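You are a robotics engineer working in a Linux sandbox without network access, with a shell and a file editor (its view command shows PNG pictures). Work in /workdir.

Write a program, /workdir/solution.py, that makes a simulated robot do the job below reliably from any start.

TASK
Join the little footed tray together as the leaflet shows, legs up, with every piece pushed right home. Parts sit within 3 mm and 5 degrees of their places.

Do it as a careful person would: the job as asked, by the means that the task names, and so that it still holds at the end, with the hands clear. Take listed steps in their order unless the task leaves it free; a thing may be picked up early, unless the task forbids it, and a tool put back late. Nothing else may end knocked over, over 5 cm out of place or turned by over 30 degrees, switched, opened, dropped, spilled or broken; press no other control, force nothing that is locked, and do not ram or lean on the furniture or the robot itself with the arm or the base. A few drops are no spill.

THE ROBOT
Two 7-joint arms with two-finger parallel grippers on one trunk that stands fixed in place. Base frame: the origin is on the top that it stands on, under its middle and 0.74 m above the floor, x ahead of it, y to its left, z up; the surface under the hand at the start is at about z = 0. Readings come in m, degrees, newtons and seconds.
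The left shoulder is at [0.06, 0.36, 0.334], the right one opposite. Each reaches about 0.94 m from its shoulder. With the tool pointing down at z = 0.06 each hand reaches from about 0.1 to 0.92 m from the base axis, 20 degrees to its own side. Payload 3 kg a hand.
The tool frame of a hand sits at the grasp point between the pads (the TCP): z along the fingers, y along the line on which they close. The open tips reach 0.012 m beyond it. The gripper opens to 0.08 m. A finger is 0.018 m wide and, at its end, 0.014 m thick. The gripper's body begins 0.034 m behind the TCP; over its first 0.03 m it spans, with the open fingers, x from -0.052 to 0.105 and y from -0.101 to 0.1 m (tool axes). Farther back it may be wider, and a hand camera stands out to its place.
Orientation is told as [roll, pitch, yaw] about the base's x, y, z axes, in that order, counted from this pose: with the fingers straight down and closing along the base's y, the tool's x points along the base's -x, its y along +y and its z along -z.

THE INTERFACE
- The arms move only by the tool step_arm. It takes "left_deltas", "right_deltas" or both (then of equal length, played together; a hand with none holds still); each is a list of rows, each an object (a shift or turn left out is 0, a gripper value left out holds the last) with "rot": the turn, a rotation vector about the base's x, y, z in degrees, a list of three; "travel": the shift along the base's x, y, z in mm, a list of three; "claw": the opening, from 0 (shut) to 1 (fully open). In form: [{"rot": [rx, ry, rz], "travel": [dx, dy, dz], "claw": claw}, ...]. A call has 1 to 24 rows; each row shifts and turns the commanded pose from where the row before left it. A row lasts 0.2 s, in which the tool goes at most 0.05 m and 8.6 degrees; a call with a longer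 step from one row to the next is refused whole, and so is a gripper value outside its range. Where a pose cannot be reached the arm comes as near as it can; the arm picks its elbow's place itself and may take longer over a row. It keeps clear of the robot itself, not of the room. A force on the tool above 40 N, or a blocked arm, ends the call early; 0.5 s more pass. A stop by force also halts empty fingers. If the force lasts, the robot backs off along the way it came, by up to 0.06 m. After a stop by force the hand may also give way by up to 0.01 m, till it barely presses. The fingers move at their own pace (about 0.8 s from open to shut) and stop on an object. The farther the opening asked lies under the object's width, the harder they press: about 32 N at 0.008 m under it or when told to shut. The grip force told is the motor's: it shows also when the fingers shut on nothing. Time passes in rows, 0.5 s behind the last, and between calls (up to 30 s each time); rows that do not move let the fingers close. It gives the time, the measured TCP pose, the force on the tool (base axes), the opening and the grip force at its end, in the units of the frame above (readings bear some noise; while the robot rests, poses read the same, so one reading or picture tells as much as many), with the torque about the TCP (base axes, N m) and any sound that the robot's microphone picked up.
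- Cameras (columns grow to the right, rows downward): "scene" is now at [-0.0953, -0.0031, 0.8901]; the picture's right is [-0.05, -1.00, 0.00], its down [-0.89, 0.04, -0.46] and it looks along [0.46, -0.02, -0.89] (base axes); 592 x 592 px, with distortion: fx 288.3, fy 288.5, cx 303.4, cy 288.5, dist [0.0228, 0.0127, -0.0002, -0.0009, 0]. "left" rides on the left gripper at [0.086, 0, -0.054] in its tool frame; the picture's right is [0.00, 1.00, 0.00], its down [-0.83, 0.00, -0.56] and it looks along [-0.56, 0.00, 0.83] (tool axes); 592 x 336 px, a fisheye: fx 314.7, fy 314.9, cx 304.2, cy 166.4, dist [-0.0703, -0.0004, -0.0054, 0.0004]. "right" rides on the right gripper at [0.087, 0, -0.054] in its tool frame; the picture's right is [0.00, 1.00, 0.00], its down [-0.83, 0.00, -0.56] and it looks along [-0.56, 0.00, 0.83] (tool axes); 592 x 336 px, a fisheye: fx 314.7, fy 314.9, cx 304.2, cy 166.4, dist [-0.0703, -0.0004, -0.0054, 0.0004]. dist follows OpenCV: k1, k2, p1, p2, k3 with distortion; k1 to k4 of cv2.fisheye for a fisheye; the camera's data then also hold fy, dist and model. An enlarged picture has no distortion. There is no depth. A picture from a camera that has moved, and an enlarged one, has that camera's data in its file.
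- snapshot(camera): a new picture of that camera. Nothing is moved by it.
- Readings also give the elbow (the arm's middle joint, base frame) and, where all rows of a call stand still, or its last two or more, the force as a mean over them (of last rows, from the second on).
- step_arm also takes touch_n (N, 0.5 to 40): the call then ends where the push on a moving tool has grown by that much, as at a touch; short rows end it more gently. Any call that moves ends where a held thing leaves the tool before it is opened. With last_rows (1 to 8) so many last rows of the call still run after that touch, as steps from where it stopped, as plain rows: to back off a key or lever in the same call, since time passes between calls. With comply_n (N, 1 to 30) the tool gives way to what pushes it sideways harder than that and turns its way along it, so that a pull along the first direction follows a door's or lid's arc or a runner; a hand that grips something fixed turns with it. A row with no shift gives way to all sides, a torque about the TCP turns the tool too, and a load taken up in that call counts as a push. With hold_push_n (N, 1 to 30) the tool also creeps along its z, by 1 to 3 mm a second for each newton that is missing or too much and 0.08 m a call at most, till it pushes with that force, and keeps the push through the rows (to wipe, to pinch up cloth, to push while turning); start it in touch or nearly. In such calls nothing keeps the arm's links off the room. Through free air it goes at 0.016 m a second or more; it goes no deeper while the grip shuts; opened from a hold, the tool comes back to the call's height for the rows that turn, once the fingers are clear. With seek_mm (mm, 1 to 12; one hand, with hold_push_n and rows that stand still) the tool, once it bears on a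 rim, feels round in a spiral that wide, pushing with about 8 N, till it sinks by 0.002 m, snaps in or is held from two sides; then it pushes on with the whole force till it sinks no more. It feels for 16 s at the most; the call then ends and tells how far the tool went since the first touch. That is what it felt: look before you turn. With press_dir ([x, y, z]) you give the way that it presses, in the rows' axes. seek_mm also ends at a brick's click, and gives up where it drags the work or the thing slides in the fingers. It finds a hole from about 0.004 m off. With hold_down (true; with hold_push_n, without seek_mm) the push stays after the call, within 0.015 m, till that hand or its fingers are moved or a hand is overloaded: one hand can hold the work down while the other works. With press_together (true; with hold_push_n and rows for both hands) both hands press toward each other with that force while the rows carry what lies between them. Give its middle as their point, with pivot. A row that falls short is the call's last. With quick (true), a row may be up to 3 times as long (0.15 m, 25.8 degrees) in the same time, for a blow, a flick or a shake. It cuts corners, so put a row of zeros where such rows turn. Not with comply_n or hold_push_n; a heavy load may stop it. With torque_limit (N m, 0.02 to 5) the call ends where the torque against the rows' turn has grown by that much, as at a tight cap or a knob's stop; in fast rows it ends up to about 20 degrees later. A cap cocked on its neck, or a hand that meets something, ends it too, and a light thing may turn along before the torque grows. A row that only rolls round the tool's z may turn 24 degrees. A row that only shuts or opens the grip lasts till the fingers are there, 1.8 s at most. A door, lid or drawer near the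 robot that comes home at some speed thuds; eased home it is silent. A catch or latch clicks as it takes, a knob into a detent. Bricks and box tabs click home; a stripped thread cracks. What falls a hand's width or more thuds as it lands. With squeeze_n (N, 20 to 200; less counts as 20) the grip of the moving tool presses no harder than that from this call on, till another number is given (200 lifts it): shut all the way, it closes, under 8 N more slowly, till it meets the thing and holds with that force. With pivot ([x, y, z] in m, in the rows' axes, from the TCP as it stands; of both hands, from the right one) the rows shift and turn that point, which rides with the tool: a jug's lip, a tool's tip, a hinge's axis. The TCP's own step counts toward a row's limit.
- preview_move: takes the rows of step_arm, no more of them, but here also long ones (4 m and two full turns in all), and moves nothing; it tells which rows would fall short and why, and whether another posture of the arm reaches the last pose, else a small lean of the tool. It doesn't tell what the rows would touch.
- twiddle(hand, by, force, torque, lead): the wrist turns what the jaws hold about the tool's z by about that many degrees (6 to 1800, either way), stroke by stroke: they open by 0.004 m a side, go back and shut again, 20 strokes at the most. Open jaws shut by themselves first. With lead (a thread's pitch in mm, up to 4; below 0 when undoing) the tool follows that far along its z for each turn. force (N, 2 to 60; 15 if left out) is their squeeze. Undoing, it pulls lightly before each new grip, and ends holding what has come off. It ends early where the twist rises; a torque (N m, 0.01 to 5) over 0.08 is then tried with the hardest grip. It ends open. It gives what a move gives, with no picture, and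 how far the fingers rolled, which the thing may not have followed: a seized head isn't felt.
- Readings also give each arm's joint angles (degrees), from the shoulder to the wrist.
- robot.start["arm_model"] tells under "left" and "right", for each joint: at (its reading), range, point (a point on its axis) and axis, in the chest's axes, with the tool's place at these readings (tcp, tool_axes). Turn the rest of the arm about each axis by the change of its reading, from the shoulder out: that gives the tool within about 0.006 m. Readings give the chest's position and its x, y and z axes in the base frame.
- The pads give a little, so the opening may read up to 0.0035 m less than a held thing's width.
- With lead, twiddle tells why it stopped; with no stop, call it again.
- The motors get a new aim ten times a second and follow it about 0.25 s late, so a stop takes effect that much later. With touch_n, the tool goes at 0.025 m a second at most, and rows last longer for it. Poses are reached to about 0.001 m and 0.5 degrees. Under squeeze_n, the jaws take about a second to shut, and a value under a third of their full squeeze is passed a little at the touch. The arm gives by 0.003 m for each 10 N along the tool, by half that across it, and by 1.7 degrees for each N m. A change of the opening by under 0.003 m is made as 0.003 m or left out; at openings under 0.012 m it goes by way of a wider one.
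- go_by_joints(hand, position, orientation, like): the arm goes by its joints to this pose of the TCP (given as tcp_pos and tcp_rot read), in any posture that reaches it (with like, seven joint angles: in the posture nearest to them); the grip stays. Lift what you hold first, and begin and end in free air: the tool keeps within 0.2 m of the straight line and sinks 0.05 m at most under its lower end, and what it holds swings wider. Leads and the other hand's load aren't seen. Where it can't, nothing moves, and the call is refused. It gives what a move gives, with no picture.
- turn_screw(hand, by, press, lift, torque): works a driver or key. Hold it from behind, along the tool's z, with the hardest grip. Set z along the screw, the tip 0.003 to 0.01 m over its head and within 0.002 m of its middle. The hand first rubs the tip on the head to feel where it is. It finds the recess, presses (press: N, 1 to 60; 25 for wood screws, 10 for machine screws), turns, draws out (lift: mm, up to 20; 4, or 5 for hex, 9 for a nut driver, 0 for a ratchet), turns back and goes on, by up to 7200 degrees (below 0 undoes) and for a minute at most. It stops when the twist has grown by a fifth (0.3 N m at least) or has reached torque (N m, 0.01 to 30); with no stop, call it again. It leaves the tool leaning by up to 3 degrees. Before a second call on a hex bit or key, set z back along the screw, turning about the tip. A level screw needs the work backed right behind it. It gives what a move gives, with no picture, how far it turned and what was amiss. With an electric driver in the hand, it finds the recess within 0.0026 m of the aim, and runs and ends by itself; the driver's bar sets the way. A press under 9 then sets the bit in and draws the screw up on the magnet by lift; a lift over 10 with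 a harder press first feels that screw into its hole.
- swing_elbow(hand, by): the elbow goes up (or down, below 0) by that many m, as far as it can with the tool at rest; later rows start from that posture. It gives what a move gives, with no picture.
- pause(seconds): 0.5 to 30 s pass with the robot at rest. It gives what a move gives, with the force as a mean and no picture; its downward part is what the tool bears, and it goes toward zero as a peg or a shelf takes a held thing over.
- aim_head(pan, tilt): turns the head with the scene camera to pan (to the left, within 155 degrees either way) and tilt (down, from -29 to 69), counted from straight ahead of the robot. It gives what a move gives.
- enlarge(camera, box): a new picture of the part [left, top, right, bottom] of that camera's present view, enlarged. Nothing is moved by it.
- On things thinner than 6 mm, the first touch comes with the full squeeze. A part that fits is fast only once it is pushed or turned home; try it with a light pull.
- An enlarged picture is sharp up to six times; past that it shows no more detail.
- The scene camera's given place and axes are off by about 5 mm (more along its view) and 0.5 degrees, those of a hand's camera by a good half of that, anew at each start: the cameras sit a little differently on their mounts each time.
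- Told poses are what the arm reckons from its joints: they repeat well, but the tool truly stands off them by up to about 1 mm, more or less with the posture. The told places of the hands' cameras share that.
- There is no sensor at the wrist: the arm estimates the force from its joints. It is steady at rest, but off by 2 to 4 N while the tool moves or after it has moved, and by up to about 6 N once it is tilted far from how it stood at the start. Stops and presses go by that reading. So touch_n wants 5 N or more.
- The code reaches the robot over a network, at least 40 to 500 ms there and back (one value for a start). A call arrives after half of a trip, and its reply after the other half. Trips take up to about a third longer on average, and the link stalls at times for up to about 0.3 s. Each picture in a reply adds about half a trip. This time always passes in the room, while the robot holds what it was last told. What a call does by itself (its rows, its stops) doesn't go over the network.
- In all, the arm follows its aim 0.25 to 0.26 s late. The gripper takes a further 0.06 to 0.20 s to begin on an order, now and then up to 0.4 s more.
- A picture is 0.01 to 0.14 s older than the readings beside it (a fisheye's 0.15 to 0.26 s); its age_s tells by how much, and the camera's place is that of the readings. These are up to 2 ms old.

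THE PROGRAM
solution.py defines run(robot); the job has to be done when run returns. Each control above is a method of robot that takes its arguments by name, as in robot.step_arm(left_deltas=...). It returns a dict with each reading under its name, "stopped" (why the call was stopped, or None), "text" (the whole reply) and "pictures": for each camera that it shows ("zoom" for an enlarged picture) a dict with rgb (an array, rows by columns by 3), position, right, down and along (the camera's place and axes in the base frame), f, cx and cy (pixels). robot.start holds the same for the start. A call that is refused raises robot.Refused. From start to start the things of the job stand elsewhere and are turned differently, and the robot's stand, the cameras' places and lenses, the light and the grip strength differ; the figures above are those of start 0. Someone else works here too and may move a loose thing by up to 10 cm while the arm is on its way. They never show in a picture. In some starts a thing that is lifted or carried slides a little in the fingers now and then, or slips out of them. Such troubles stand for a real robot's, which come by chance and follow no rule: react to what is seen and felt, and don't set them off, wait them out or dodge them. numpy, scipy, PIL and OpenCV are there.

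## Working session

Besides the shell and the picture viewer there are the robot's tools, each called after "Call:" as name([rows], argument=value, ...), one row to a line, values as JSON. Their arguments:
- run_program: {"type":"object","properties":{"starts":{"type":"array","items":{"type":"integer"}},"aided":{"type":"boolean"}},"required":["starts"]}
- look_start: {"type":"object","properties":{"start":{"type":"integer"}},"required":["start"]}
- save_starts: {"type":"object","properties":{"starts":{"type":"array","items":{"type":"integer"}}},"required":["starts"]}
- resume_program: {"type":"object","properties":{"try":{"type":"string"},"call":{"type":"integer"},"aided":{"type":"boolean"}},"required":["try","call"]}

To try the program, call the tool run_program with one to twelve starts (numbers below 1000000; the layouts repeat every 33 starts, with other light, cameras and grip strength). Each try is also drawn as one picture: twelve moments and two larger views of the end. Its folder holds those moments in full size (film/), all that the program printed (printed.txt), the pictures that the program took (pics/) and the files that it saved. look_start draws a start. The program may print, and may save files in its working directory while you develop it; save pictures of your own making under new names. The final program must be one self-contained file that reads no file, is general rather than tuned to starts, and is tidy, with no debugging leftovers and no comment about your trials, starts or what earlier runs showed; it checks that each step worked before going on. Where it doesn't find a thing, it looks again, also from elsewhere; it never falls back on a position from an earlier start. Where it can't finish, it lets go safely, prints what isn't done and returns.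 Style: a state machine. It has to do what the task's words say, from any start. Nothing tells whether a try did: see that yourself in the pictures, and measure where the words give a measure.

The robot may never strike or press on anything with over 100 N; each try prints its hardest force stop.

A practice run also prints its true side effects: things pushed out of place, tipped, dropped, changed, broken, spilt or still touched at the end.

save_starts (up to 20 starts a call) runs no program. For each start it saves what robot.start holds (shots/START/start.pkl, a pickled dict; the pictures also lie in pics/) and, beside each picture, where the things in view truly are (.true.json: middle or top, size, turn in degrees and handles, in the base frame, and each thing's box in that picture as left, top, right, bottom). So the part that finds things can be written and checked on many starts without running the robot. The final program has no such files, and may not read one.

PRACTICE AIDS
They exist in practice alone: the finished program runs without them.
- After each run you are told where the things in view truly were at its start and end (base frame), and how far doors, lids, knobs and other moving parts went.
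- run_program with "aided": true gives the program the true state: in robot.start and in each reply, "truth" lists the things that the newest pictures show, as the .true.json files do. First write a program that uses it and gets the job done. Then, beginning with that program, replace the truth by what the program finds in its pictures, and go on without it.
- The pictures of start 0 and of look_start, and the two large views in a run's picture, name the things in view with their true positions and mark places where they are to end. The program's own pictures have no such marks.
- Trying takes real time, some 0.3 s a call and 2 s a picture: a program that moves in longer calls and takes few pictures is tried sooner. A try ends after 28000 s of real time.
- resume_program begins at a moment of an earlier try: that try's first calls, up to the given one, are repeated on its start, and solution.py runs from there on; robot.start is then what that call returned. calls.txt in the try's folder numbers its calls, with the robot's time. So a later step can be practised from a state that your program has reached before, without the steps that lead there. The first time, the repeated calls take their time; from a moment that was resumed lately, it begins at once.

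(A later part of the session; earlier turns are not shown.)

```bash
cd /workdir && rm -rf src_v9 && cp -r src src_v9 && ./build.sh final && awk 'length>120' solution.py | wc -l; python -m pyflakes solution.py 2>&1 | head; cat src/c_vision.py src/d_hunt.py
```

```text
2081 solution.py
0
python3.13: No module named pyflakes


# ---------------------------------------------------------------------------------------------
# Pictures, and fitting the models to them
# ---------------------------------------------------------------------------------------------

# Agreements of a fitted thing with the pictures: enough to keep believing in a pose, enough to
# take up a new one, and enough to look no further.
FAINT, SEEN, CLEAR = 0.33, 0.45, 0.58
MOUNT_DOUBT = np.array([4, 4, 5, 0.5, 0.5, 0.5])  # of a camera's told pose, in its own axes
SHOT_DOUBT = np.array([0.5, 0.5, 0.5, 0.07, 0.07, 0.07])  # what differs from picture to picture


def camera_pose(picture):
    axes = np.transpose([picture[name] for name in ('right', 'down', 'along')])
    return pose(np.array(picture['position']) * 1000, Rotation.from_matrix(axes).as_matrix())


def undistorted(picture):
    """The picture as a pinhole camera would take it: colours, valid pixels, focal length, centre."""
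    rgb, focal = picture['rgb'], picture['f']
    centre = np.array([picture['cx'], picture['cy']])
    size, valid = np.array(rgb.shape[1::-1]), np.ones(rgb.shape[:2], np.uint8)
    if picture.get('model') not in ('fisheye', 'radial'):
        return rgb, valid, focal, centre
    fisheye = picture['model'] == 'fisheye'
    border = np.array([90, 24]) * fisheye
    lens = np.array([[focal, 0, centre[0]], [0, picture['fy'], centre[1]], [0, 0, 1]])
    centre = centre + border
    pinhole = np.array([[focal, 0, centre[0]], [0, focal, centre[1]], [0, 0, 1]])
    make_maps = cv2.fisheye.initUndistortRectifyMap if fisheye else cv2.initUndistortRectifyMap
    maps = make_maps(lens, np.array(picture['dist'], float), np.eye(3), pinhole,
                     tuple(int(n) for n in size + 2 * border), cv2.CV_32FC1)
    rgb = cv2.remap(rgb, *maps, cv2.INTER_CUBIC, borderMode=cv2.BORDER_REPLICATE)
    return rgb, cv2.remap(valid, *maps, cv2.INTER_NEAREST), focal, centre


class View:
    """A picture with its camera's pose. The mount error is shared by all views of a camera."""

    def __init__(self, picture, mount_error, screens=()):
        rgb, valid, self.focal, self.centre = undistorted(picture)
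        self.told = camera_pose(picture)
        self.mount_error, self.shot_error = mount_error, np.zeros(6)
        self.screens = list(screens)  # parts of the robot that hide things
        self.valid = cv2.erode(valid, np.ones((7, 7), np.uint8), borderValue=0).astype(np.float32)
        rgb = rgb.astype(np.float32)
        redness = np.log(cv2.GaussianBlur(rgb, (0, 0), 0.8) + 12) @ np.float32([1, -1.6, 0.6])
        counts, steps = np.histogram(redness, 22, (-0.14, 0.08))
        self.image = np.dstack([rgb, redness - np.float32(steps[counts.argmax()] + 0.005)])

    @property
    def pose(self):
        return self.told @ motion(self.mount_error + self.shot_error)

    def project(self, points):
        local = transform(inverse(self.pose), points)
        return local[..., :2] / np.maximum(local[..., 2:], 1) * self.focal + self.centre

    def rays(self, pixels):
        local = np.c_[(pixels - self.centre) / self.focal, np.ones(len(pixels))]
        return unit(local) @ self.pose[:3, :3].T


def lookup(image, pixels, border=cv2.BORDER_CONSTANT):
    """The image's values at an array (rows, columns, 2) of pixel positions."""
    if not pixels.size:
        return np.zeros(pixels.shape[:2] + image.shape[2:])
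    return cv2.remap(image, pixels.astype(np.float32), None, cv2.INTER_LINEAR, borderMode=border)


class Edges:
    """The edge points of some things that a view can see, and the picture's edges near each."""

    PEAKS = 8

    def __init__(self, view, things, scenery):
        self.view, self.things = view, things
        points = np.concatenate([transform(t.pose, t.shape.points) for t in things])
        tangents = np.concatenate([t.shape.tangents @ t.pose[:3, :3].T for t in things])
        owners = np.concatenate([np.full(len(t.shape.points), n) for n, t in enumerate(things)])
        slacks = np.array([t.shape.slack for t in things])[owners]
        solids = things + [t for t in scenery if t not in things] + view.screens
        eye = view.pose[:3, 3]
        ranges, rays = np.linalg.norm(points - eye, axis=1), unit(points - eye)
        across = np.cross(rays, tangents)
        seen = (lookup(view.valid, view.project(points)[None])[0] > 0.99) & (rays @ view.pose[:3, 2] > 0.3)
        seen &= (np.linalg.norm(across, axis=1) > 0.2) & (points[:, 2] > -3)
        seen[seen] = cast(eye, rays[seen], solids)[0] > (ranges - slacks)[seen]
        self.points, self.tangents, self.owners = points[seen], tangents[seen], owners[seen]
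        across = unit(across[seen])
        self.pixels = view.project(self.points)
        along = unit(view.project(self.points + 0.1 * self.tangents) - self.pixels)
        normal = along[:, ::-1] * [1, -1]
        scale = ((view.project(self.points + 0.1 * across) - self.pixels) * normal).sum(1, keepdims=True) * 10
        stride = np.hypot(1, 0.25 * scale)  # a pixel, or more where rounded corners show up close
        self.along, self.normal = along * stride, normal * stride
        self.gradient = across * scale / stride  # strides along the normal for each mm of shift
        self.tones = [cast(eye, view.rays(self.pixels + side * self.normal), solids)[1] for side in (-2, 2)]
        self.offsets = self.strengths = None

    def jacobian(self, frame):
        """Strides that each point moves along its normal for a twist about the given frame."""
        moments = np.radians(np.cross(self.points - frame[:3, 3], self.gradient))
        return np.c_[self.gradient @ frame[:3, :3], moments @ frame[:3, :3]]

    def scan(self, reach):
        """Finds the strongest edges along each normal; those with the wrong colours count less."""
        steps = np.arange(-int(reach) - 4, int(reach) + 4.1, 0.5)
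        line = self.pixels[:, None] + self.normal[:, None] * steps[:, None]
        profile = np.mean([lookup(self.view.image, line + side * self.along[:, None], cv2.BORDER_REPLICATE)
                           for side in (-2, -1, 0, 1, 2)], 0)
        rgb, redness = profile[..., :3], profile[..., 3]
        slope = np.linalg.norm(rgb[:, 7:-4] - rgb[:, 4:-7], axis=2)
        slope = (slope[:, 1:] + slope[:, :-1]) / 2
        left, middle, right = slope[:, :-2], slope[:, 1:-1], slope[:, 2:]
        offsets = steps[7:-7] + 0.25 * (left - right) / np.minimum(left - 2 * middle + right, -1e-6)
        contrast = middle / (rgb[:, 7:-7].mean(2) + 40)
        strengths = contrast ** 2 / (contrast ** 2 + 0.13 ** 2) * (middle > left) * (middle >= right)
        before, after = redness[:, 2:-12], redness[:, 12:-2]
        first, second = (tone[:, None] for tone in self.tones)
        fitting = np.select(
            [np.abs(first - second) == 1, np.maximum(first, second) == RED, first + second == PLAIN],
            [ramp((before - after) * (first - second), -0.03, 0.08), ramp(np.maximum(before, after), 0.03, 0.14),
             1 - ramp(np.maximum(before, after), 0.08, 0.2)], 1.0)
        strengths = strengths * (0.12 + 0.88 * fitting)
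        best = np.argsort(-strengths, axis=1)[:, :self.PEAKS]
        self.offsets, self.strengths = (np.take_along_axis(a, best, 1) for a in (offsets, strengths))

    def likelihoods(self, moved, blur):
        return self.strengths * np.exp(-0.5 * np.minimum(((self.offsets - moved[:, None]) / blur) ** 2, 60))


class Shifting:
    """Unknown: a rigid motion of some things, with its doubt along and about the frame's axes."""

    def __init__(self, things, doubt, frame=None):
        self.things, self.doubt, self.value = things, np.array(doubt, float), np.zeros(6)
        self.frame = shift(*things[0].middle) if frame is None else frame

    def jacobian(self, edges):
        moved = np.array([thing in self.things for thing in edges.things])[edges.owners]
        return edges.jacobian(self.frame) * moved[:, None] if moved.any() else None

    def advance(self, step):
        change = self.frame @ motion(step) @ inverse(self.frame)
        for thing in self.things:
            thing.pose = change @ thing.pose
        self.frame, self.value = change @ self.frame, self.value + step


class CameraError:
    """Unknown: the error of a camera's mount or of a single shot (value is that very array)."""

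    def __init__(self, value, doubt):
        self.value, self.doubt = value, np.array(doubt, float)

    def jacobian(self, edges):
        view = edges.view
        return -edges.jacobian(view.pose) if self.value is view.mount_error or self.value is view.shot_error else None

    def advance(self, step):
        self.value += step


def climb(score, starts, steps, rounds, rng):
    """Random hill climbing from many starts at once; gives the results, best first."""
    for number in range(rounds):
        noise = rng.normal(size=(len(starts), 12, 6)) * steps * 0.82 ** number
        noise *= rng.random(noise.shape) < 0.6
        noise[:, 0] = 0
        trials = starts[:, None] + noise
        scores = score(trials.reshape(-1, 6)).reshape(len(starts), -1)
        starts = trials[np.arange(len(starts)), scores.argmax(1)]
    return starts[np.argsort(-scores.max(1))]


def visible_edges(views, things, scenery):
    return [edges for edges in (Edges(view, things, scenery) for view in views) if len(edges.points)]


def search(views, things, scenery, unknown, share):
    """Finds the best value of one unknown within a share of its doubt."""
    rng, spread, terms = np.random.default_rng(0), unknown.doubt * share, []
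    for edges in visible_edges(views, things, scenery):
        jacobian = unknown.jacobian(edges)
        if jacobian is None:
            continue
        reach = int(np.clip(2.5 * np.percentile(np.linalg.norm(jacobian * spread, axis=1), 85), 4, 70))
        edges.scan(reach)
        chosen = rng.permutation(len(jacobian))[:350]
        table = np.transpose([edges.likelihoods(np.full(len(jacobian), step), max(1, reach / 16)).max(1)
                              for step in range(-reach, reach + 1)])
        terms.append((jacobian[chosen], np.pad(table[chosen], ((0, 0), (1, 1))), reach))
    if not terms:
        return

    def score(steps):
        total = sum(table[np.arange(len(table)), np.clip(steps @ jacobian.T + reach + 1.5, 0, 2 * reach + 2)
                          .astype(int)].mean(1) for jacobian, table, reach in terms)
        return total / len(terms) - 0.004 * (((steps + unknown.value) / unknown.doubt) ** 2).sum(1)

    starts = np.r_[np.zeros((1, 6)), rng.normal(size=(2500, 6)) * spread * rng.uniform(0.2, 1.3, (2500, 1))]
    starts = starts[np.argsort(-score(starts))[:24]]
    unknown.advance(climb(score, starts, spread * 0.4, 14, rng)[0])


def refine(views, things, scenery, unknowns, blurs=(1.5, 0.8)):
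    """Adjusts all the unknowns together, each edge point drawn to the picture's edges near it."""
    stiffness = np.concatenate([unknown.doubt for unknown in unknowns]) ** -2.0
    for blur in blurs:
        terms = []
        for edges in visible_edges(views, things, scenery):
            edges.scan(3 * blur + 1)
            parts = [(n, unknown.jacobian(edges)) for n, unknown in enumerate(unknowns)]
            parts = [(np.arange(6) + 6 * n, jacobian) for n, jacobian in parts if jacobian is not None]
            if parts:
                terms.append((edges, np.concatenate([p[0] for p in parts]), np.hstack([p[1] for p in parts])))
        values, step = np.concatenate([unknown.value for unknown in unknowns]), np.zeros(len(stiffness))
        for width in np.linspace(blur, 0.6 * blur, 6):
            matrix, vector = np.diag(stiffness), -stiffness * values
            for edges, columns, jacobian in terms:
                shares = edges.likelihoods(jacobian @ step[columns], width)
                shares /= shares.sum(1, keepdims=True) + 0.25
                matrix[np.ix_(columns, columns)] += jacobian.T * shares.sum(1) @ jacobian
                vector[columns] += jacobian.T @ (shares * edges.offsets).sum(1)
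            step = np.linalg.solve(matrix, vector)
        for unknown, part in zip(unknowns, step.reshape(-1, 6)):
            unknown.advance(part)


def agreement(views, things, scenery):
    """How well the pictures show the things at their poses, 0 to 1; edges of each direction count alike."""
    matches, directions = [], []
    for edges in visible_edges(views, things, scenery):
        edges.scan(3)
        matches.append(edges.likelihoods(np.zeros(len(edges.points)), 1.1).max(1))
        directions.append(np.abs(edges.tangents @ things[0].pose[:3, :3]).argmax(1))
    if not matches:
        return 0.0
    matches, directions = np.concatenate(matches), np.concatenate(directions)
    counts, sums = np.bincount(directions, minlength=3), np.bincount(directions, matches, 3)
    weights = np.minimum(counts, 15 * len(views))
    return float(weights @ (sums / np.maximum(counts, 1)) / max(weights.sum(), 15))


def exposure(views, thing, scenery):
    """How much of the thing the views should show: edge points seen, for each that it has."""
    sharp = sum(ramp(np.linalg.norm(edges.gradient, axis=1), 0.3, 0.8).sum()
                for edges in visible_edges(views, [thing], scenery))
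    return sharp / len(thing.shape.points)


def fit(views, things, scenery, unknown):
    """Searches and refines one unknown."""
    for share in (1.0, 0.3):
        search(views, things, scenery, unknown, share)
    refine(views, things, scenery, [unknown])


def track(views, things, scenery, doubt, frame=None):
    """Moves the things together to where the pictures show them; gives their agreement."""
    fit(views, things, scenery, Shifting(things, doubt, frame))
    return agreement(views, things, scenery)


def follow(views, things, scenery, doubts, frame=None):
    """Tracks things that have most likely stayed put: a wider doubt has to fit clearly better."""
    before, results = things[0].pose, []
    for rank, doubt in enumerate(doubts):
        quality = track(views, things, scenery, doubt, frame)
        if rank == 0 or quality > SEEN:
            results.append((quality - 0.06 * rank, quality, things[0].pose))
        move_together(things, before)
    _, quality, where = max(results, key=lambda result: result[0])
    if quality > FAINT:
        move_together(things, where)
    return quality


def adjust(views, things, scenery, mounts):
    """Fits the cameras' mounts and the poses of some standing things to all the views together."""
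    for thing in things:
        thing.pose = levelled(thing.pose)
    for view in views:
        fit([view], things, scenery, CameraError(view.shot_error, (9, 9, 6, 0.6, 0.6, 0.8)))
    unknowns = [CameraError(mount, MOUNT_DOUBT) for mount in mounts]
    unknowns += [CameraError(view.shot_error, SHOT_DOUBT) for view in views]
    unknowns += [Shifting([thing], (30, 30, 0.05, 0.02, 0.02, 5)) for thing in things]
    refine(views, things, scenery, unknowns, (3.0, 2.0, 1.2, 0.8))


# ---------------------------------------------------------------------------------------------
# Finding a thing whose pose is not known
# ---------------------------------------------------------------------------------------------

STANDING_DOUBT = np.array([6, 6, 1.0, 0.2, 0.2, 2])  # of a thing that stands flat on the table
LOOSE_DOUBT = np.array([3, 3, 3, 5, 2.5, 2])  # of a piece that lies anyhow; x runs along the piece


class Clues:
    """What a view shows beyond the known things: red (or grey) patches, edges with their directions,
    and bare wood in front of red things."""

    def __init__(self, view, known, red):
        self.view = view
        height, width = view.valid.shape
        pixels = np.stack(np.meshgrid(np.arange(0, width, 2), np.arange(0, height, 2)), -1) + 0.5
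        rays, eye = view.rays(pixels.reshape(-1, 2)), view.pose[:3, 3]

        def mask(flags):
            coarse = cv2.dilate(flags.reshape(pixels.shape[:2]).astype(np.float32), np.ones((3, 3)))
            return cv2.resize(coarse, (width, height))

        unhidden = view.valid * (1 - mask(np.isfinite(cast(eye, rays, view.screens)[0])))
        rgb, tones = cv2.GaussianBlur(view.image[..., :3], (0, 0), 1.0), cast(eye, rays, known)[1]
        redness = ramp(view.image[..., 3], 0.05, 0.2)
        greyness = ramp((rgb[..., 2] + 1) / (rgb[..., 0] + 12), 0.72, 0.84)
        colour = (2 * (redness if red else greyness) - 1) * (1 - mask(tones > PLAIN))
        bare = (1 - redness) * (1 - greyness) * ramp(rgb[..., 1], 50, 90) * (1 - mask(tones == PLAIN))
        across, down = (np.gradient(rgb, axis=axis) / (rgb.mean(2, keepdims=True) + 40) for axis in (1, 0))
        xx, yy, xy = (across * across).sum(2), (down * down).sum(2), (across * down).sum(2)
        lines = np.dstack([yy - xx, -2 * xy]) / (xx + yy + 0.04 ** 2)[..., None]
        novel = np.ones_like(unhidden)
        for edges in visible_edges([view], known, []) if known else []:
            for pixel, along in zip(edges.pixels, edges.along):
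                cv2.line(novel, *(tuple(int(n) for n in pixel + side * along) for side in (-9, 9)), 0.0, 5)
        self.map = cv2.GaussianBlur(np.dstack([colour, lines * novel[..., None], bare]).astype(np.float32)
                                    * unhidden[..., None], (0, 0), 1.5)

    def edge_samples(self, count, rng):
        """Pairs of rays through random edge pixels and their neighbours along the edge."""
        weights = np.linalg.norm(self.map[..., 1:3], axis=2) ** 3 + 1e-9
        weights *= 0.05 + (cv2.dilate(self.map[..., ::3].max(2), np.ones((7, 7))) > 0.5)
        rows, columns = np.unravel_index(rng.choice(weights.size, count, p=weights.ravel() / weights.sum()),
                                         weights.shape)
        angles = np.arctan2(self.map[rows, columns, 2], self.map[rows, columns, 1]) / 2
        pixels = np.c_[columns, rows]
        return self.view.rays(pixels), self.view.rays(pixels + np.c_[np.cos(angles), np.sin(angles)])

    def support(self, inner, bare, starts, ends):
        """Evidence for each of many poses, given points in its body and its bare parts, and bits of its edges."""
        pixels = self.view.project(starts)
        along = unit(self.view.project(ends) - pixels)
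        lines = lookup(self.map, pixels)
        score = 1.5 * (lines[..., 1] * (2 * along[..., 0] ** 2 - 1)
                       + lines[..., 2] * 2 * along[..., 0] * along[..., 1]).mean(1)
        score += lookup(self.map, self.view.project(bare))[..., 3].sum(1) / max(bare.shape[1], 1)
        return score + lookup(self.map, self.view.project(inner))[..., 0].mean(1)


def inner_points(shape, count, rng, tone=None):
    """Random points within the blocks of one tone; by default, of the one that gives the shape its colour."""
    volumes = (shape.high - shape.low).prod(1) * (shape.tones == (shape.tones.max() if tone is None else tone))
    chosen = rng.choice(len(volumes), count, p=volumes / volumes.sum())
    return rng.uniform(shape.low[chosen], shape.high[chosen])


def guesses(views, thing, known, centre, radius, count=12):
    """Likely poses of a thing within a radius of a point. Pieces may lie anyhow, others stand flat."""
    rng, shape, loose = np.random.default_rng(0), thing.shape, isinstance(thing, Piece)
    clues = [Clues(view, known, RED in shape.tones) for view in views]
    model = lengthwise(thing)
    near = [other for other in known if loose and np.linalg.norm(other.middle - centre) < radius + 150]
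    chosen = rng.choice(len(shape.points), 90)
    bare = inner_points(shape, 16, rng, PLAIN) if loose and thing.kind.footed else np.zeros((0, 3))
    inner, starts = inner_points(shape, 50, rng), shape.points[chosen]
    inner, bare, corners, starts, ends = (transform(inverse(model), points) for points in
                                          (inner, bare, shape.corners, starts, starts + shape.tangents[chosen]))

    def placed(states, points):
        axes = Rotation.from_euler('xyz', states[:, 3:], degrees=True).as_matrix()
        return (points @ axes.transpose(0, 2, 1) + states[:, None, :3]).astype(np.float32)

    def score(states):
        sets = [placed(states, points) for points in (inner, bare, starts, ends)]
        bottom = placed(states, corners)[..., 2].min(1)
        sunk, afloat, overlap = np.maximum(-2 - bottom, 0), np.maximum(bottom - 20, 0), within(sets[0], near).mean(1)
        return np.mean([clue.support(*sets) for clue in clues], 0) - 0.1 * sunk - 0.003 * afloat - 2 * overlap

    seeds = []
    for clue in clues:
        number = 60000 // len(clues)
        states, eye = np.zeros((number, 6)), clue.view.pose[:3, 3]
        if loose:
            rolled, propped = rng.random((2, number)) < 0.35
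            states[:, 3] = 90 * rng.integers(4, size=number) + rolled * rng.uniform(-45, 45, number)
            states[:, 4] = rng.choice([0, 0, 15, 50], number) * rng.uniform(-1, 1, number)
            if thing.kind.long_axis is Z:
                states[:, 4] += rng.choice([0, -90, 90], number, p=[0.8, 0.1, 0.1])
            states[:, 2] = np.where(propped, rng.exponential(30, number), rng.choice([0, 8, 16, 20], number))
        states[:, 2] -= placed(states * [0, 0, 0, 1, 1, 1], corners)[..., 2].min(1)
        pick = rng.integers(len(starts), size=number)
        tilts = Rotation.from_euler('xyz', states[:, 3:], degrees=True)
        spot, tangent = tilts.apply(starts[pick]), tilts.apply((ends - starts)[pick])
        hit, beside = (eye + rays * ((states[:, 2] + spot[:, 2] - eye[2]) / np.minimum(rays[:, 2], -0.05))[:, None]
                       for rays in clue.edge_samples(number, rng))
        states[:, 5] = heading((beside - hit).T) - heading(tangent.T) + rng.choice([0, 180], number)
        states[:, :2] = (hit - Rotation.from_euler('z', states[:, 5:], degrees=True).apply(spot))[:, :2]
        seeds.append(states[np.linalg.norm(states[:, :2] - centre[:2], axis=1) < radius])
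    seeds = rng.permutation(np.concatenate(seeds))[:15000]
    if not len(seeds):
        return []
    steps = np.array([6, 6, 5, 12, 7, 5]) if loose else np.array([10, 10, 0, 0, 0, 3])
    found = []
    for state in climb(score, seeds[np.argsort(-score(seeds))[:120]], steps, 14, rng):
        where = pose(state[:3], Rotation.from_euler('xyz', state[3:], degrees=True).as_matrix()) @ inverse(model)
        if len(found) < count and not any(coincide(thing, where, other) for other in found):
            found.append(where)
    return found


def lengthwise(thing):
    """The frame, in the thing's own, that lies at its middle with x along its length."""
    return shift(*thing.shape.middle) @ swing(X, thing.kind.long_axis if isinstance(thing, Piece) else X)


def coincide(thing, first, second, distance=8.0, angle=10.0):
    """Whether two poses of a thing look alike, given its symmetry."""
    symmetries = thing.kind.symmetries if isinstance(thing, Piece) else HALF_TURNS[:1 + (thing.shape is PANEL)]
    middle = shift(*thing.shape.middle)
    return any((apart(first @ spin @ middle, second @ middle) < (distance, angle)).all() for spin in symmetries)


def hunt(views, thing, known, centre, radius):
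    """Puts the thing at the best pose that the views offer and gives its agreement with them."""
    best, best_pose = 0.0, thing.pose
    for where in guesses(views, thing, known, centre, radius):
        thing.pose = where
        if isinstance(thing, Piece):
            quality = track(views, [thing], known, LOOSE_DOUBT, where @ lengthwise(thing))
        else:
            quality = track(views, [thing], known, STANDING_DOUBT)
        if quality > best and clearance(thing.shape, thing.pose, known) > -5:
            best, best_pose = quality, thing.pose
    thing.pose = best_pose
    return best
```

Call:
run_program(starts=[110,111,112,120,122,146])

```text
start 110: the program ran to its end; ended at 989 s after 533 calls; force stops 0; side effects: none; picture: runs/040_start110/film.png
truly, at the start (base frame, m): footed tray panel middle [0.515, 0.021, 0.01], turned 71.0 degrees; square leg middle [0.55, -0.204, 0.07], turned 91.0 degrees; square leg middle [0.575, 0.242, 0.07], turned 87.0 degrees; square leg middle [0.552, -0.404, 0.07], turned 91.0 degrees; square leg middle [0.585, 0.442, 0.07], turned 87.0 degrees; long apron middle [0.604, -0.304, 0.028], turned 91.0 degrees; short apron middle [0.661, -0.303, 0.028], turned 91.0 degrees; long stretcher middle [0.494, -0.305, 0.022], turned 91.0 degrees; foot runner middle [0.427, -0.286, 0.023], turned 80.0 degrees; long apron middle [0.633, 0.34, 0.028], turned 87.0 degrees; short apron middle [0.69, 0.337, 0.028], turned 87.0 degrees; long stretcher middle [0.523, 0.345, 0.022], turned 87.0 degrees; foot runner middle [0.441, 0.292, 0.02], turned -72.0 degrees; first footed tray board middle [0.549, -0.305, 0.009], turned 91.0 degrees; second footed tray board middle [0.578, 0.342, 0.009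], turned 87.0 degrees
truly, at the end (base frame, m): footed tray panel middle [0.515, 0.021, 0.01], turned 71.0 degrees; square leg middle [0.416, -0.053, 0.072], turned 71.0 degrees; square leg middle [0.616, 0.095, 0.072], turned 71.0 degrees; square leg middle [0.548, -0.099, 0.072], turned 71.0 degrees; square leg middle [0.483, 0.141, 0.072], turned -19.0 degrees; long apron middle [0.582, -0.002, 0.032], turned 71.0 degrees; short apron middle [0.482, -0.076, 0.032], turned 161.0 degrees; long stretcher middle [0.582, -0.001, 0.081], turned 71.0 degrees; foot runner middle [0.482, -0.076, 0.127], turned 161.0 degrees; long apron middle [0.449, 0.044, 0.032], turned 71.0 degrees; short apron middle [0.55, 0.118, 0.032], turned 161.0 degrees; long stretcher middle [0.45, 0.044, 0.081], turned 71.0 degrees; foot runner middle [0.55, 0.118, 0.127], turned -19.0 degrees
Joined a long apron.
Joined a long apron.
Joined a short apron.
Joined a short apron.
Joined a leg.
Joined a leg.
Joined a leg.
Joined a leg.
Joined a stretcher.
Joined a stretcher.
Joined a foot runner.
Joined a foot runner.
The tray is joined.

start 111: the program ran to its end; ended at 947 s after 515 calls; force stops 0; side effects: none; picture: runs/040_start111/film.png
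truly, at the start (base frame, m): footed tray panel middle [0.612, 0.058, 0.01], turned 85.0 degrees; square leg middle [0.585, -0.168, 0.07], turned 89.0 degrees; square leg middle [0.568, 0.257, 0.07], turned 92.0 degrees; square leg middle [0.581, -0.368, 0.07], turned 89.0 degrees; square leg middle [0.563, 0.457, 0.07], turned 92.0 degrees; long apron middle [0.636, -0.269, 0.028], turned 89.0 degrees; short apron middle [0.693, -0.27, 0.028], turned 89.0 degrees; long stretcher middle [0.526, -0.267, 0.022], turned 89.0 degrees; foot runner middle [0.428, -0.235, 0.011], turned -90.0 degrees; long apron middle [0.619, 0.359, 0.028], turned 92.0 degrees; short apron middle [0.676, 0.36, 0.028], turned 92.0 degrees; long stretcher middle [0.509, 0.356, 0.022], turned 92.0 degrees; foot runner middle [0.448, 0.354, 0.023], turned 92.0 degrees; first footed tray board middle [0.581, -0.268, 0.009], turned 89.0 degrees; second footed tray board middle [0.564, 0.357, 0.009], turned 92.0 degrees; footed tray leaflet middle [0.241, -0.012, 0.133], turned 73.0 degrees
truly, at the end (base frame, m): footed tray panel middle [0.613, 0.058, 0.01], turned 85.0 degrees; square leg middle [0.534, -0.038, 0.072], turned 85.0 degrees; square leg middle [0.692, 0.154, 0.072], turned 85.0 degrees; square leg middle [0.674, -0.051, 0.072], turned 85.0 degrees; square leg middle [0.553, 0.167, 0.072], turned 85.0 degrees; long apron middle [0.543, 0.065, 0.032], turned 85.0 degrees; short apron middle [0.604, -0.044, 0.032], turned -5.0 degrees; long stretcher middle [0.544, 0.065, 0.081], turned 85.0 degrees; foot runner middle [0.604, -0.044, 0.127], turned -5.0 degrees; long apron middle [0.683, 0.052, 0.032], turned 85.0 degrees; short apron middle [0.623, 0.161, 0.032], turned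 175.0 degrees; long stretcher middle [0.683, 0.052, 0.081], turned 85.0 degrees; foot runner middle [0.623, 0.161, 0.127], turned 175.0 degrees
Joined a long apron.
Joined a long apron.
Joined a short apron.
Setback: the short apron does not look home.
Joined a leg.
Joined a leg.
Joined a leg.
Joined a leg.
Joined a stretcher.
Joined a stretcher.
Joined a foot runner.
Joined a foot runner.
The tray is joined.

start 112: the program ran to its end; ended at 800 s after 473 calls; force stops 0; side effects: none; picture: runs/040_start112/film.png
truly, at the start (base frame, m): footed tray panel middle [0.577, 0.052, 0.01], turned -87.0 degrees; square leg middle [0.584, -0.153, 0.07], turned 85.0 degrees; square leg middle [0.544, 0.255, 0.07], turned 85.0 degrees; square leg middle [0.567, -0.353, 0.07], turned 85.0 degrees; square leg middle [0.562, 0.454, 0.07], turned 85.0 degrees; long apron middle [0.628, -0.257, 0.028], turned 85.0 degrees; short apron middle [0.685, -0.262, 0.028], turned 85.0 degrees; long stretcher middle [0.519, -0.248, 0.022], turned 85.0 degrees; foot runner middle [0.416, -0.293, 0.013], turned -83.0 degrees; long apron middle [0.606, 0.349, 0.028], turned 85.0 degrees; short apron middle [0.663, 0.344, 0.028], turned 85.0 degrees; long stretcher middle [0.496, 0.359, 0.022], turned 85.0 degrees; foot runner middle [0.436, 0.365, 0.023], turned 85.0 degrees; second footed tray board middle [0.551, 0.354, 0.009], turned 85.0 degrees; first footed tray board middle [0.573, -0.253, 0.009], turned 85.0 degrees
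truly, at the end (base frame, m): footed tray panel middle [0.578, 0.052, 0.01], turned -87.0 degrees; square leg middle [0.653, -0.048, 0.072], turned 93.0 degrees; square leg middle [0.504, 0.152, 0.072], turned 93.0 degrees; square leg middle [0.514, -0.054, 0.072], turned 93.0 degrees; square leg middle [0.643, 0.158, 0.072], turned 93.0 degrees; long apron middle [0.509, 0.049, 0.032], turned 93.0 degrees; short apron middle [0.584, -0.051, 0.032], turned 3.0 degrees; long stretcher middle [0.509, 0.049, 0.081], turned 93.0 degrees; foot runner middle [0.584, -0.051, 0.127], turned 3.0 degrees; long apron middle [0.648, 0.055, 0.032], turned 93.0 degrees; short apron middle [0.574, 0.154, 0.032], turned 3.0 degrees; long stretcher middle [0.649, 0.055, 0.081], turned 93.0 degrees; foot runner middle [0.574, 0.155, 0.127], turned -177.0 degrees
Joined a long apron.
Joined a long apron.
Joined a short apron.
Joined a short apron.
Joined a leg.
Joined a leg.
Joined a leg.
Joined a leg.
Joined a stretcher.
Joined a stretcher.
Joined a foot runner.
Joined a foot runner.
The tray is joined.

start 120: the program ran to its end; ended at 748 s after 465 calls; force stops 0; side effects: none; picture: runs/040_start120/film.png
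truly, at the start (base frame, m): footed tray panel middle [0.475, 0.051, 0.01], turned -38.0 degrees; square leg middle [0.312, -0.095, 0.07], turned 52.0 degrees; square leg middle [0.622, 0.208, 0.07], turned 38.0 degrees; square leg middle [0.188, -0.252, 0.07], turned 52.0 degrees; square leg middle [0.78, 0.329, 0.07], turned 38.0 degrees; long apron middle [0.292, -0.206, 0.028], turned 52.0 degrees; short apron middle [0.337, -0.241, 0.028], turned 52.0 degrees; long stretcher middle [0.205, -0.138, 0.022], turned 52.0 degrees; foot runner middle [0.185, -0.064, 0.023], turned -119.0 degrees; long apron middle [0.733, 0.226, 0.028], turned 38.0 degrees; short apron middle [0.768, 0.181, 0.028], turned 38.0 degrees; long stretcher middle [0.666, 0.314, 0.022], turned 38.0 degrees; foot runner middle [0.639, 0.404, 0.017], turned -122.0 degrees; footed tray leaflet middle [0.329, 0.373, 0.133], turned 49.0 degrees; second footed tray board middle [0.7, 0.27, 0.009], turned 38.0 degrees; first footed tray board middle [0.248, -0.172, 0.009], turned 52.0 degrees
truly, at the end (base frame, m): footed tray panel middle [0.474, 0.05, 0.01], turned -38.0 degrees; square leg middle [0.512, -0.069, 0.072], turned 52.0 degrees; square leg middle [0.436, 0.169, 0.072], turned 52.0 degrees; square leg middle [0.35, 0.058, 0.072], turned -38.0 degrees; square leg middle [0.598, 0.042, 0.072], turned 52.0 degrees; long apron middle [0.431, -0.005, 0.032], turned 142.0 degrees; short apron middle [0.393, 0.113, 0.032], turned 52.0 degrees; long stretcher middle [0.431, -0.005, 0.081], turned 142.0 degrees; foot runner middle [0.393, 0.114, 0.127], turned -128.0 degrees; long apron middle [0.517, 0.105, 0.032], turned -38.0 degrees; short apron middle [0.555, -0.013, 0.032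], turned 52.0 degrees; long stretcher middle [0.518, 0.105, 0.081], turned -38.0 degrees; foot runner middle [0.555, -0.014, 0.127], turned -128.0 degrees
Joined a long apron.
Joined a long apron.
Joined a short apron.
Joined a short apron.
Joined a leg.
Joined a leg.
Joined a leg.
Joined a leg.
Joined a stretcher.
Joined a stretcher.
Joined a foot runner.
Joined a foot runner.
The tray is joined.

start 122: the program ran to its end; ended at 931 s after 542 calls; force stops 0; side effects: none; picture: runs/040_start122/film.png
truly, at the start (base frame, m): footed tray panel middle [0.47, 0.078, 0.01], turned 49.0 degrees; square leg middle [0.34, -0.109, 0.07], turned 46.0 degrees; square leg middle [0.655, 0.197, 0.07], turned 49.0 degrees; square leg middle [0.201, -0.253, 0.07], turned 46.0 degrees; square leg middle [0.785, 0.349, 0.07], turned 49.0 degrees; long apron middle [0.309, -0.218, 0.028], turned 46.0 degrees; short apron middle [0.35, -0.257, 0.028], turned 46.0 degrees; long stretcher middle [0.23, -0.141, 0.022], turned 46.0 degrees; foot runner middle [0.186, -0.099, 0.023], turned 46.0 degrees; long apron middle [0.76, 0.239, 0.028], turned 49.0 degrees; short apron middle [0.803, 0.202, 0.028], turned 49.0 degrees; long stretcher middle [0.677, 0.31, 0.022], turned 49.0 degrees; foot runner middle [0.619, 0.399, 0.013], turned -153.0 degrees; footed tray leaflet middle [0.335, 0.371, 0.133], turned 46.0 degrees; second footed tray board middle [0.718, 0.275, 0.009], turned 49.0 degrees; first footed tray board middle [0.269, -0.179, 0.009], turned 46.0 degrees
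truly, at the end (base frame, m): footed tray panel middle [0.47, 0.079, 0.01], turned 49.0 degrees; square leg middle [0.349, 0.046, 0.072], turned 49.0 degrees; square leg middle [0.484, 0.203, 0.072], turned 49.0 degrees; square leg middle [0.456, -0.045, 0.072], turned 49.0 degrees; square leg middle [0.59, 0.112, 0.072], turned 49.0 degrees; long apron middle [0.416, 0.124, 0.032], turned 49.0 degrees; short apron middle [0.403, 0.0, 0.032], turned 140.0 degrees; long stretcher middle [0.417, 0.125, 0.081], turned 50.0 degrees; foot runner middle [0.403, 0.001, 0.127], turned 139.0 degrees; long apron middle [0.523, 0.034, 0.032], turned 49.0 degrees; short apron middle [0.537, 0.157, 0.032], turned 140.0 degrees; long stretcher middle [0.523, 0.033, 0.081], turned 49.0 degrees; foot runner middle [0.537, 0.157, 0.127], turned 139.0 degrees
Joined a long apron.
Joined a long apron.
Setback: the short apron does not look home.
Joined a short apron.
Joined a leg.
Joined a leg.
Joined a leg.
Joined a leg.
Joined a stretcher.
Setback: a joined short apron is not where it was.
Joined a stretcher.
Joined a foot runner.
Joined a foot runner.
The tray is joined.

start 146: the program ran to its end; ended at 1272 s after 619 calls; force stops 0; side effects: sb leg0 on the floor; picture: runs/040_start146/film.png
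truly, at the start (base frame, m): footed tray panel middle [0.523, 0.077, 0.01], turned -41.0 degrees; square leg middle [0.352, -0.089, 0.07], turned 48.0 degrees; square leg middle [0.668, 0.188, 0.07], turned 50.0 degrees; square leg middle [0.219, -0.238, 0.07], turned 48.0 degrees; square leg middle [0.795, 0.343, 0.07], turned 50.0 degrees; long apron middle [0.325, -0.199, 0.028], turned 48.0 degrees; short apron middle [0.368, -0.236, 0.028], turned 48.0 degrees; long stretcher middle [0.243, -0.126, 0.022], turned 48.0 degrees; foot runner middle [0.185, -0.089, 0.023], turned -126.0 degrees; long apron middle [0.772, 0.232, 0.028], turned 50.0 degrees; short apron middle [0.816, 0.196, 0.028], turned 50.0 degrees; long stretcher middle [0.688, 0.302, 0.022], turned 50.0 degrees; foot runner middle [0.641, 0.341, 0.023], turned 50.0 degrees; second footed tray board middle [0.73, 0.267, 0.009], turned 50.0 degrees; footed tray leaflet middle [0.332, 0.389, 0.133], turned 49.0 degrees; first footed tray board middle [0.284, -0.162, 0.009], turned 48.0 degrees
truly, at the end (base frame, m): footed tray panel middle [0.523, 0.077, 0.01], turned -41.0 degrees; square leg middle [0.492, 0.197, 0.072], turned 48.0 degrees; square leg middle [0.219, -0.238, 0.07], turned 48.0 degrees; square leg middle [0.647, 0.061, 0.072], turned 49.0 degrees; long apron middle [0.477, 0.024, 0.032], turned -41.0 degrees; short apron middle [0.601, 0.009, 0.032], turned 49.0 degrees; long stretcher middle [0.243, -0.126, 0.022], turned 48.0 degrees; foot runner middle [0.185, -0.089, 0.023], turned -126.0 degrees; long apron middle [0.569, 0.13, 0.032], turned -41.0 degrees; short apron middle [0.446, 0.145, 0.032], turned 49.0 degrees; long stretcher middle [0.688, 0.302, 0.022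], turned 50.0 degrees; foot runner middle [0.641, 0.341, 0.023], turned 50.0 degrees
Joined a long apron.
Joined a long apron.
Setback: the left arm was stopped: stopped in row 1 (left hand): the held thing left the tool; the commanded pose is now the measured one.
Joined a short apron.
Joined a short apron.
Joined a leg.
Joined a leg.
Joined a leg.
Setback: a joined long apron is not where it was.
Joined a long apron.
Not joined: 2 x leg, 2 x stretcher, 2 x foot runner
```

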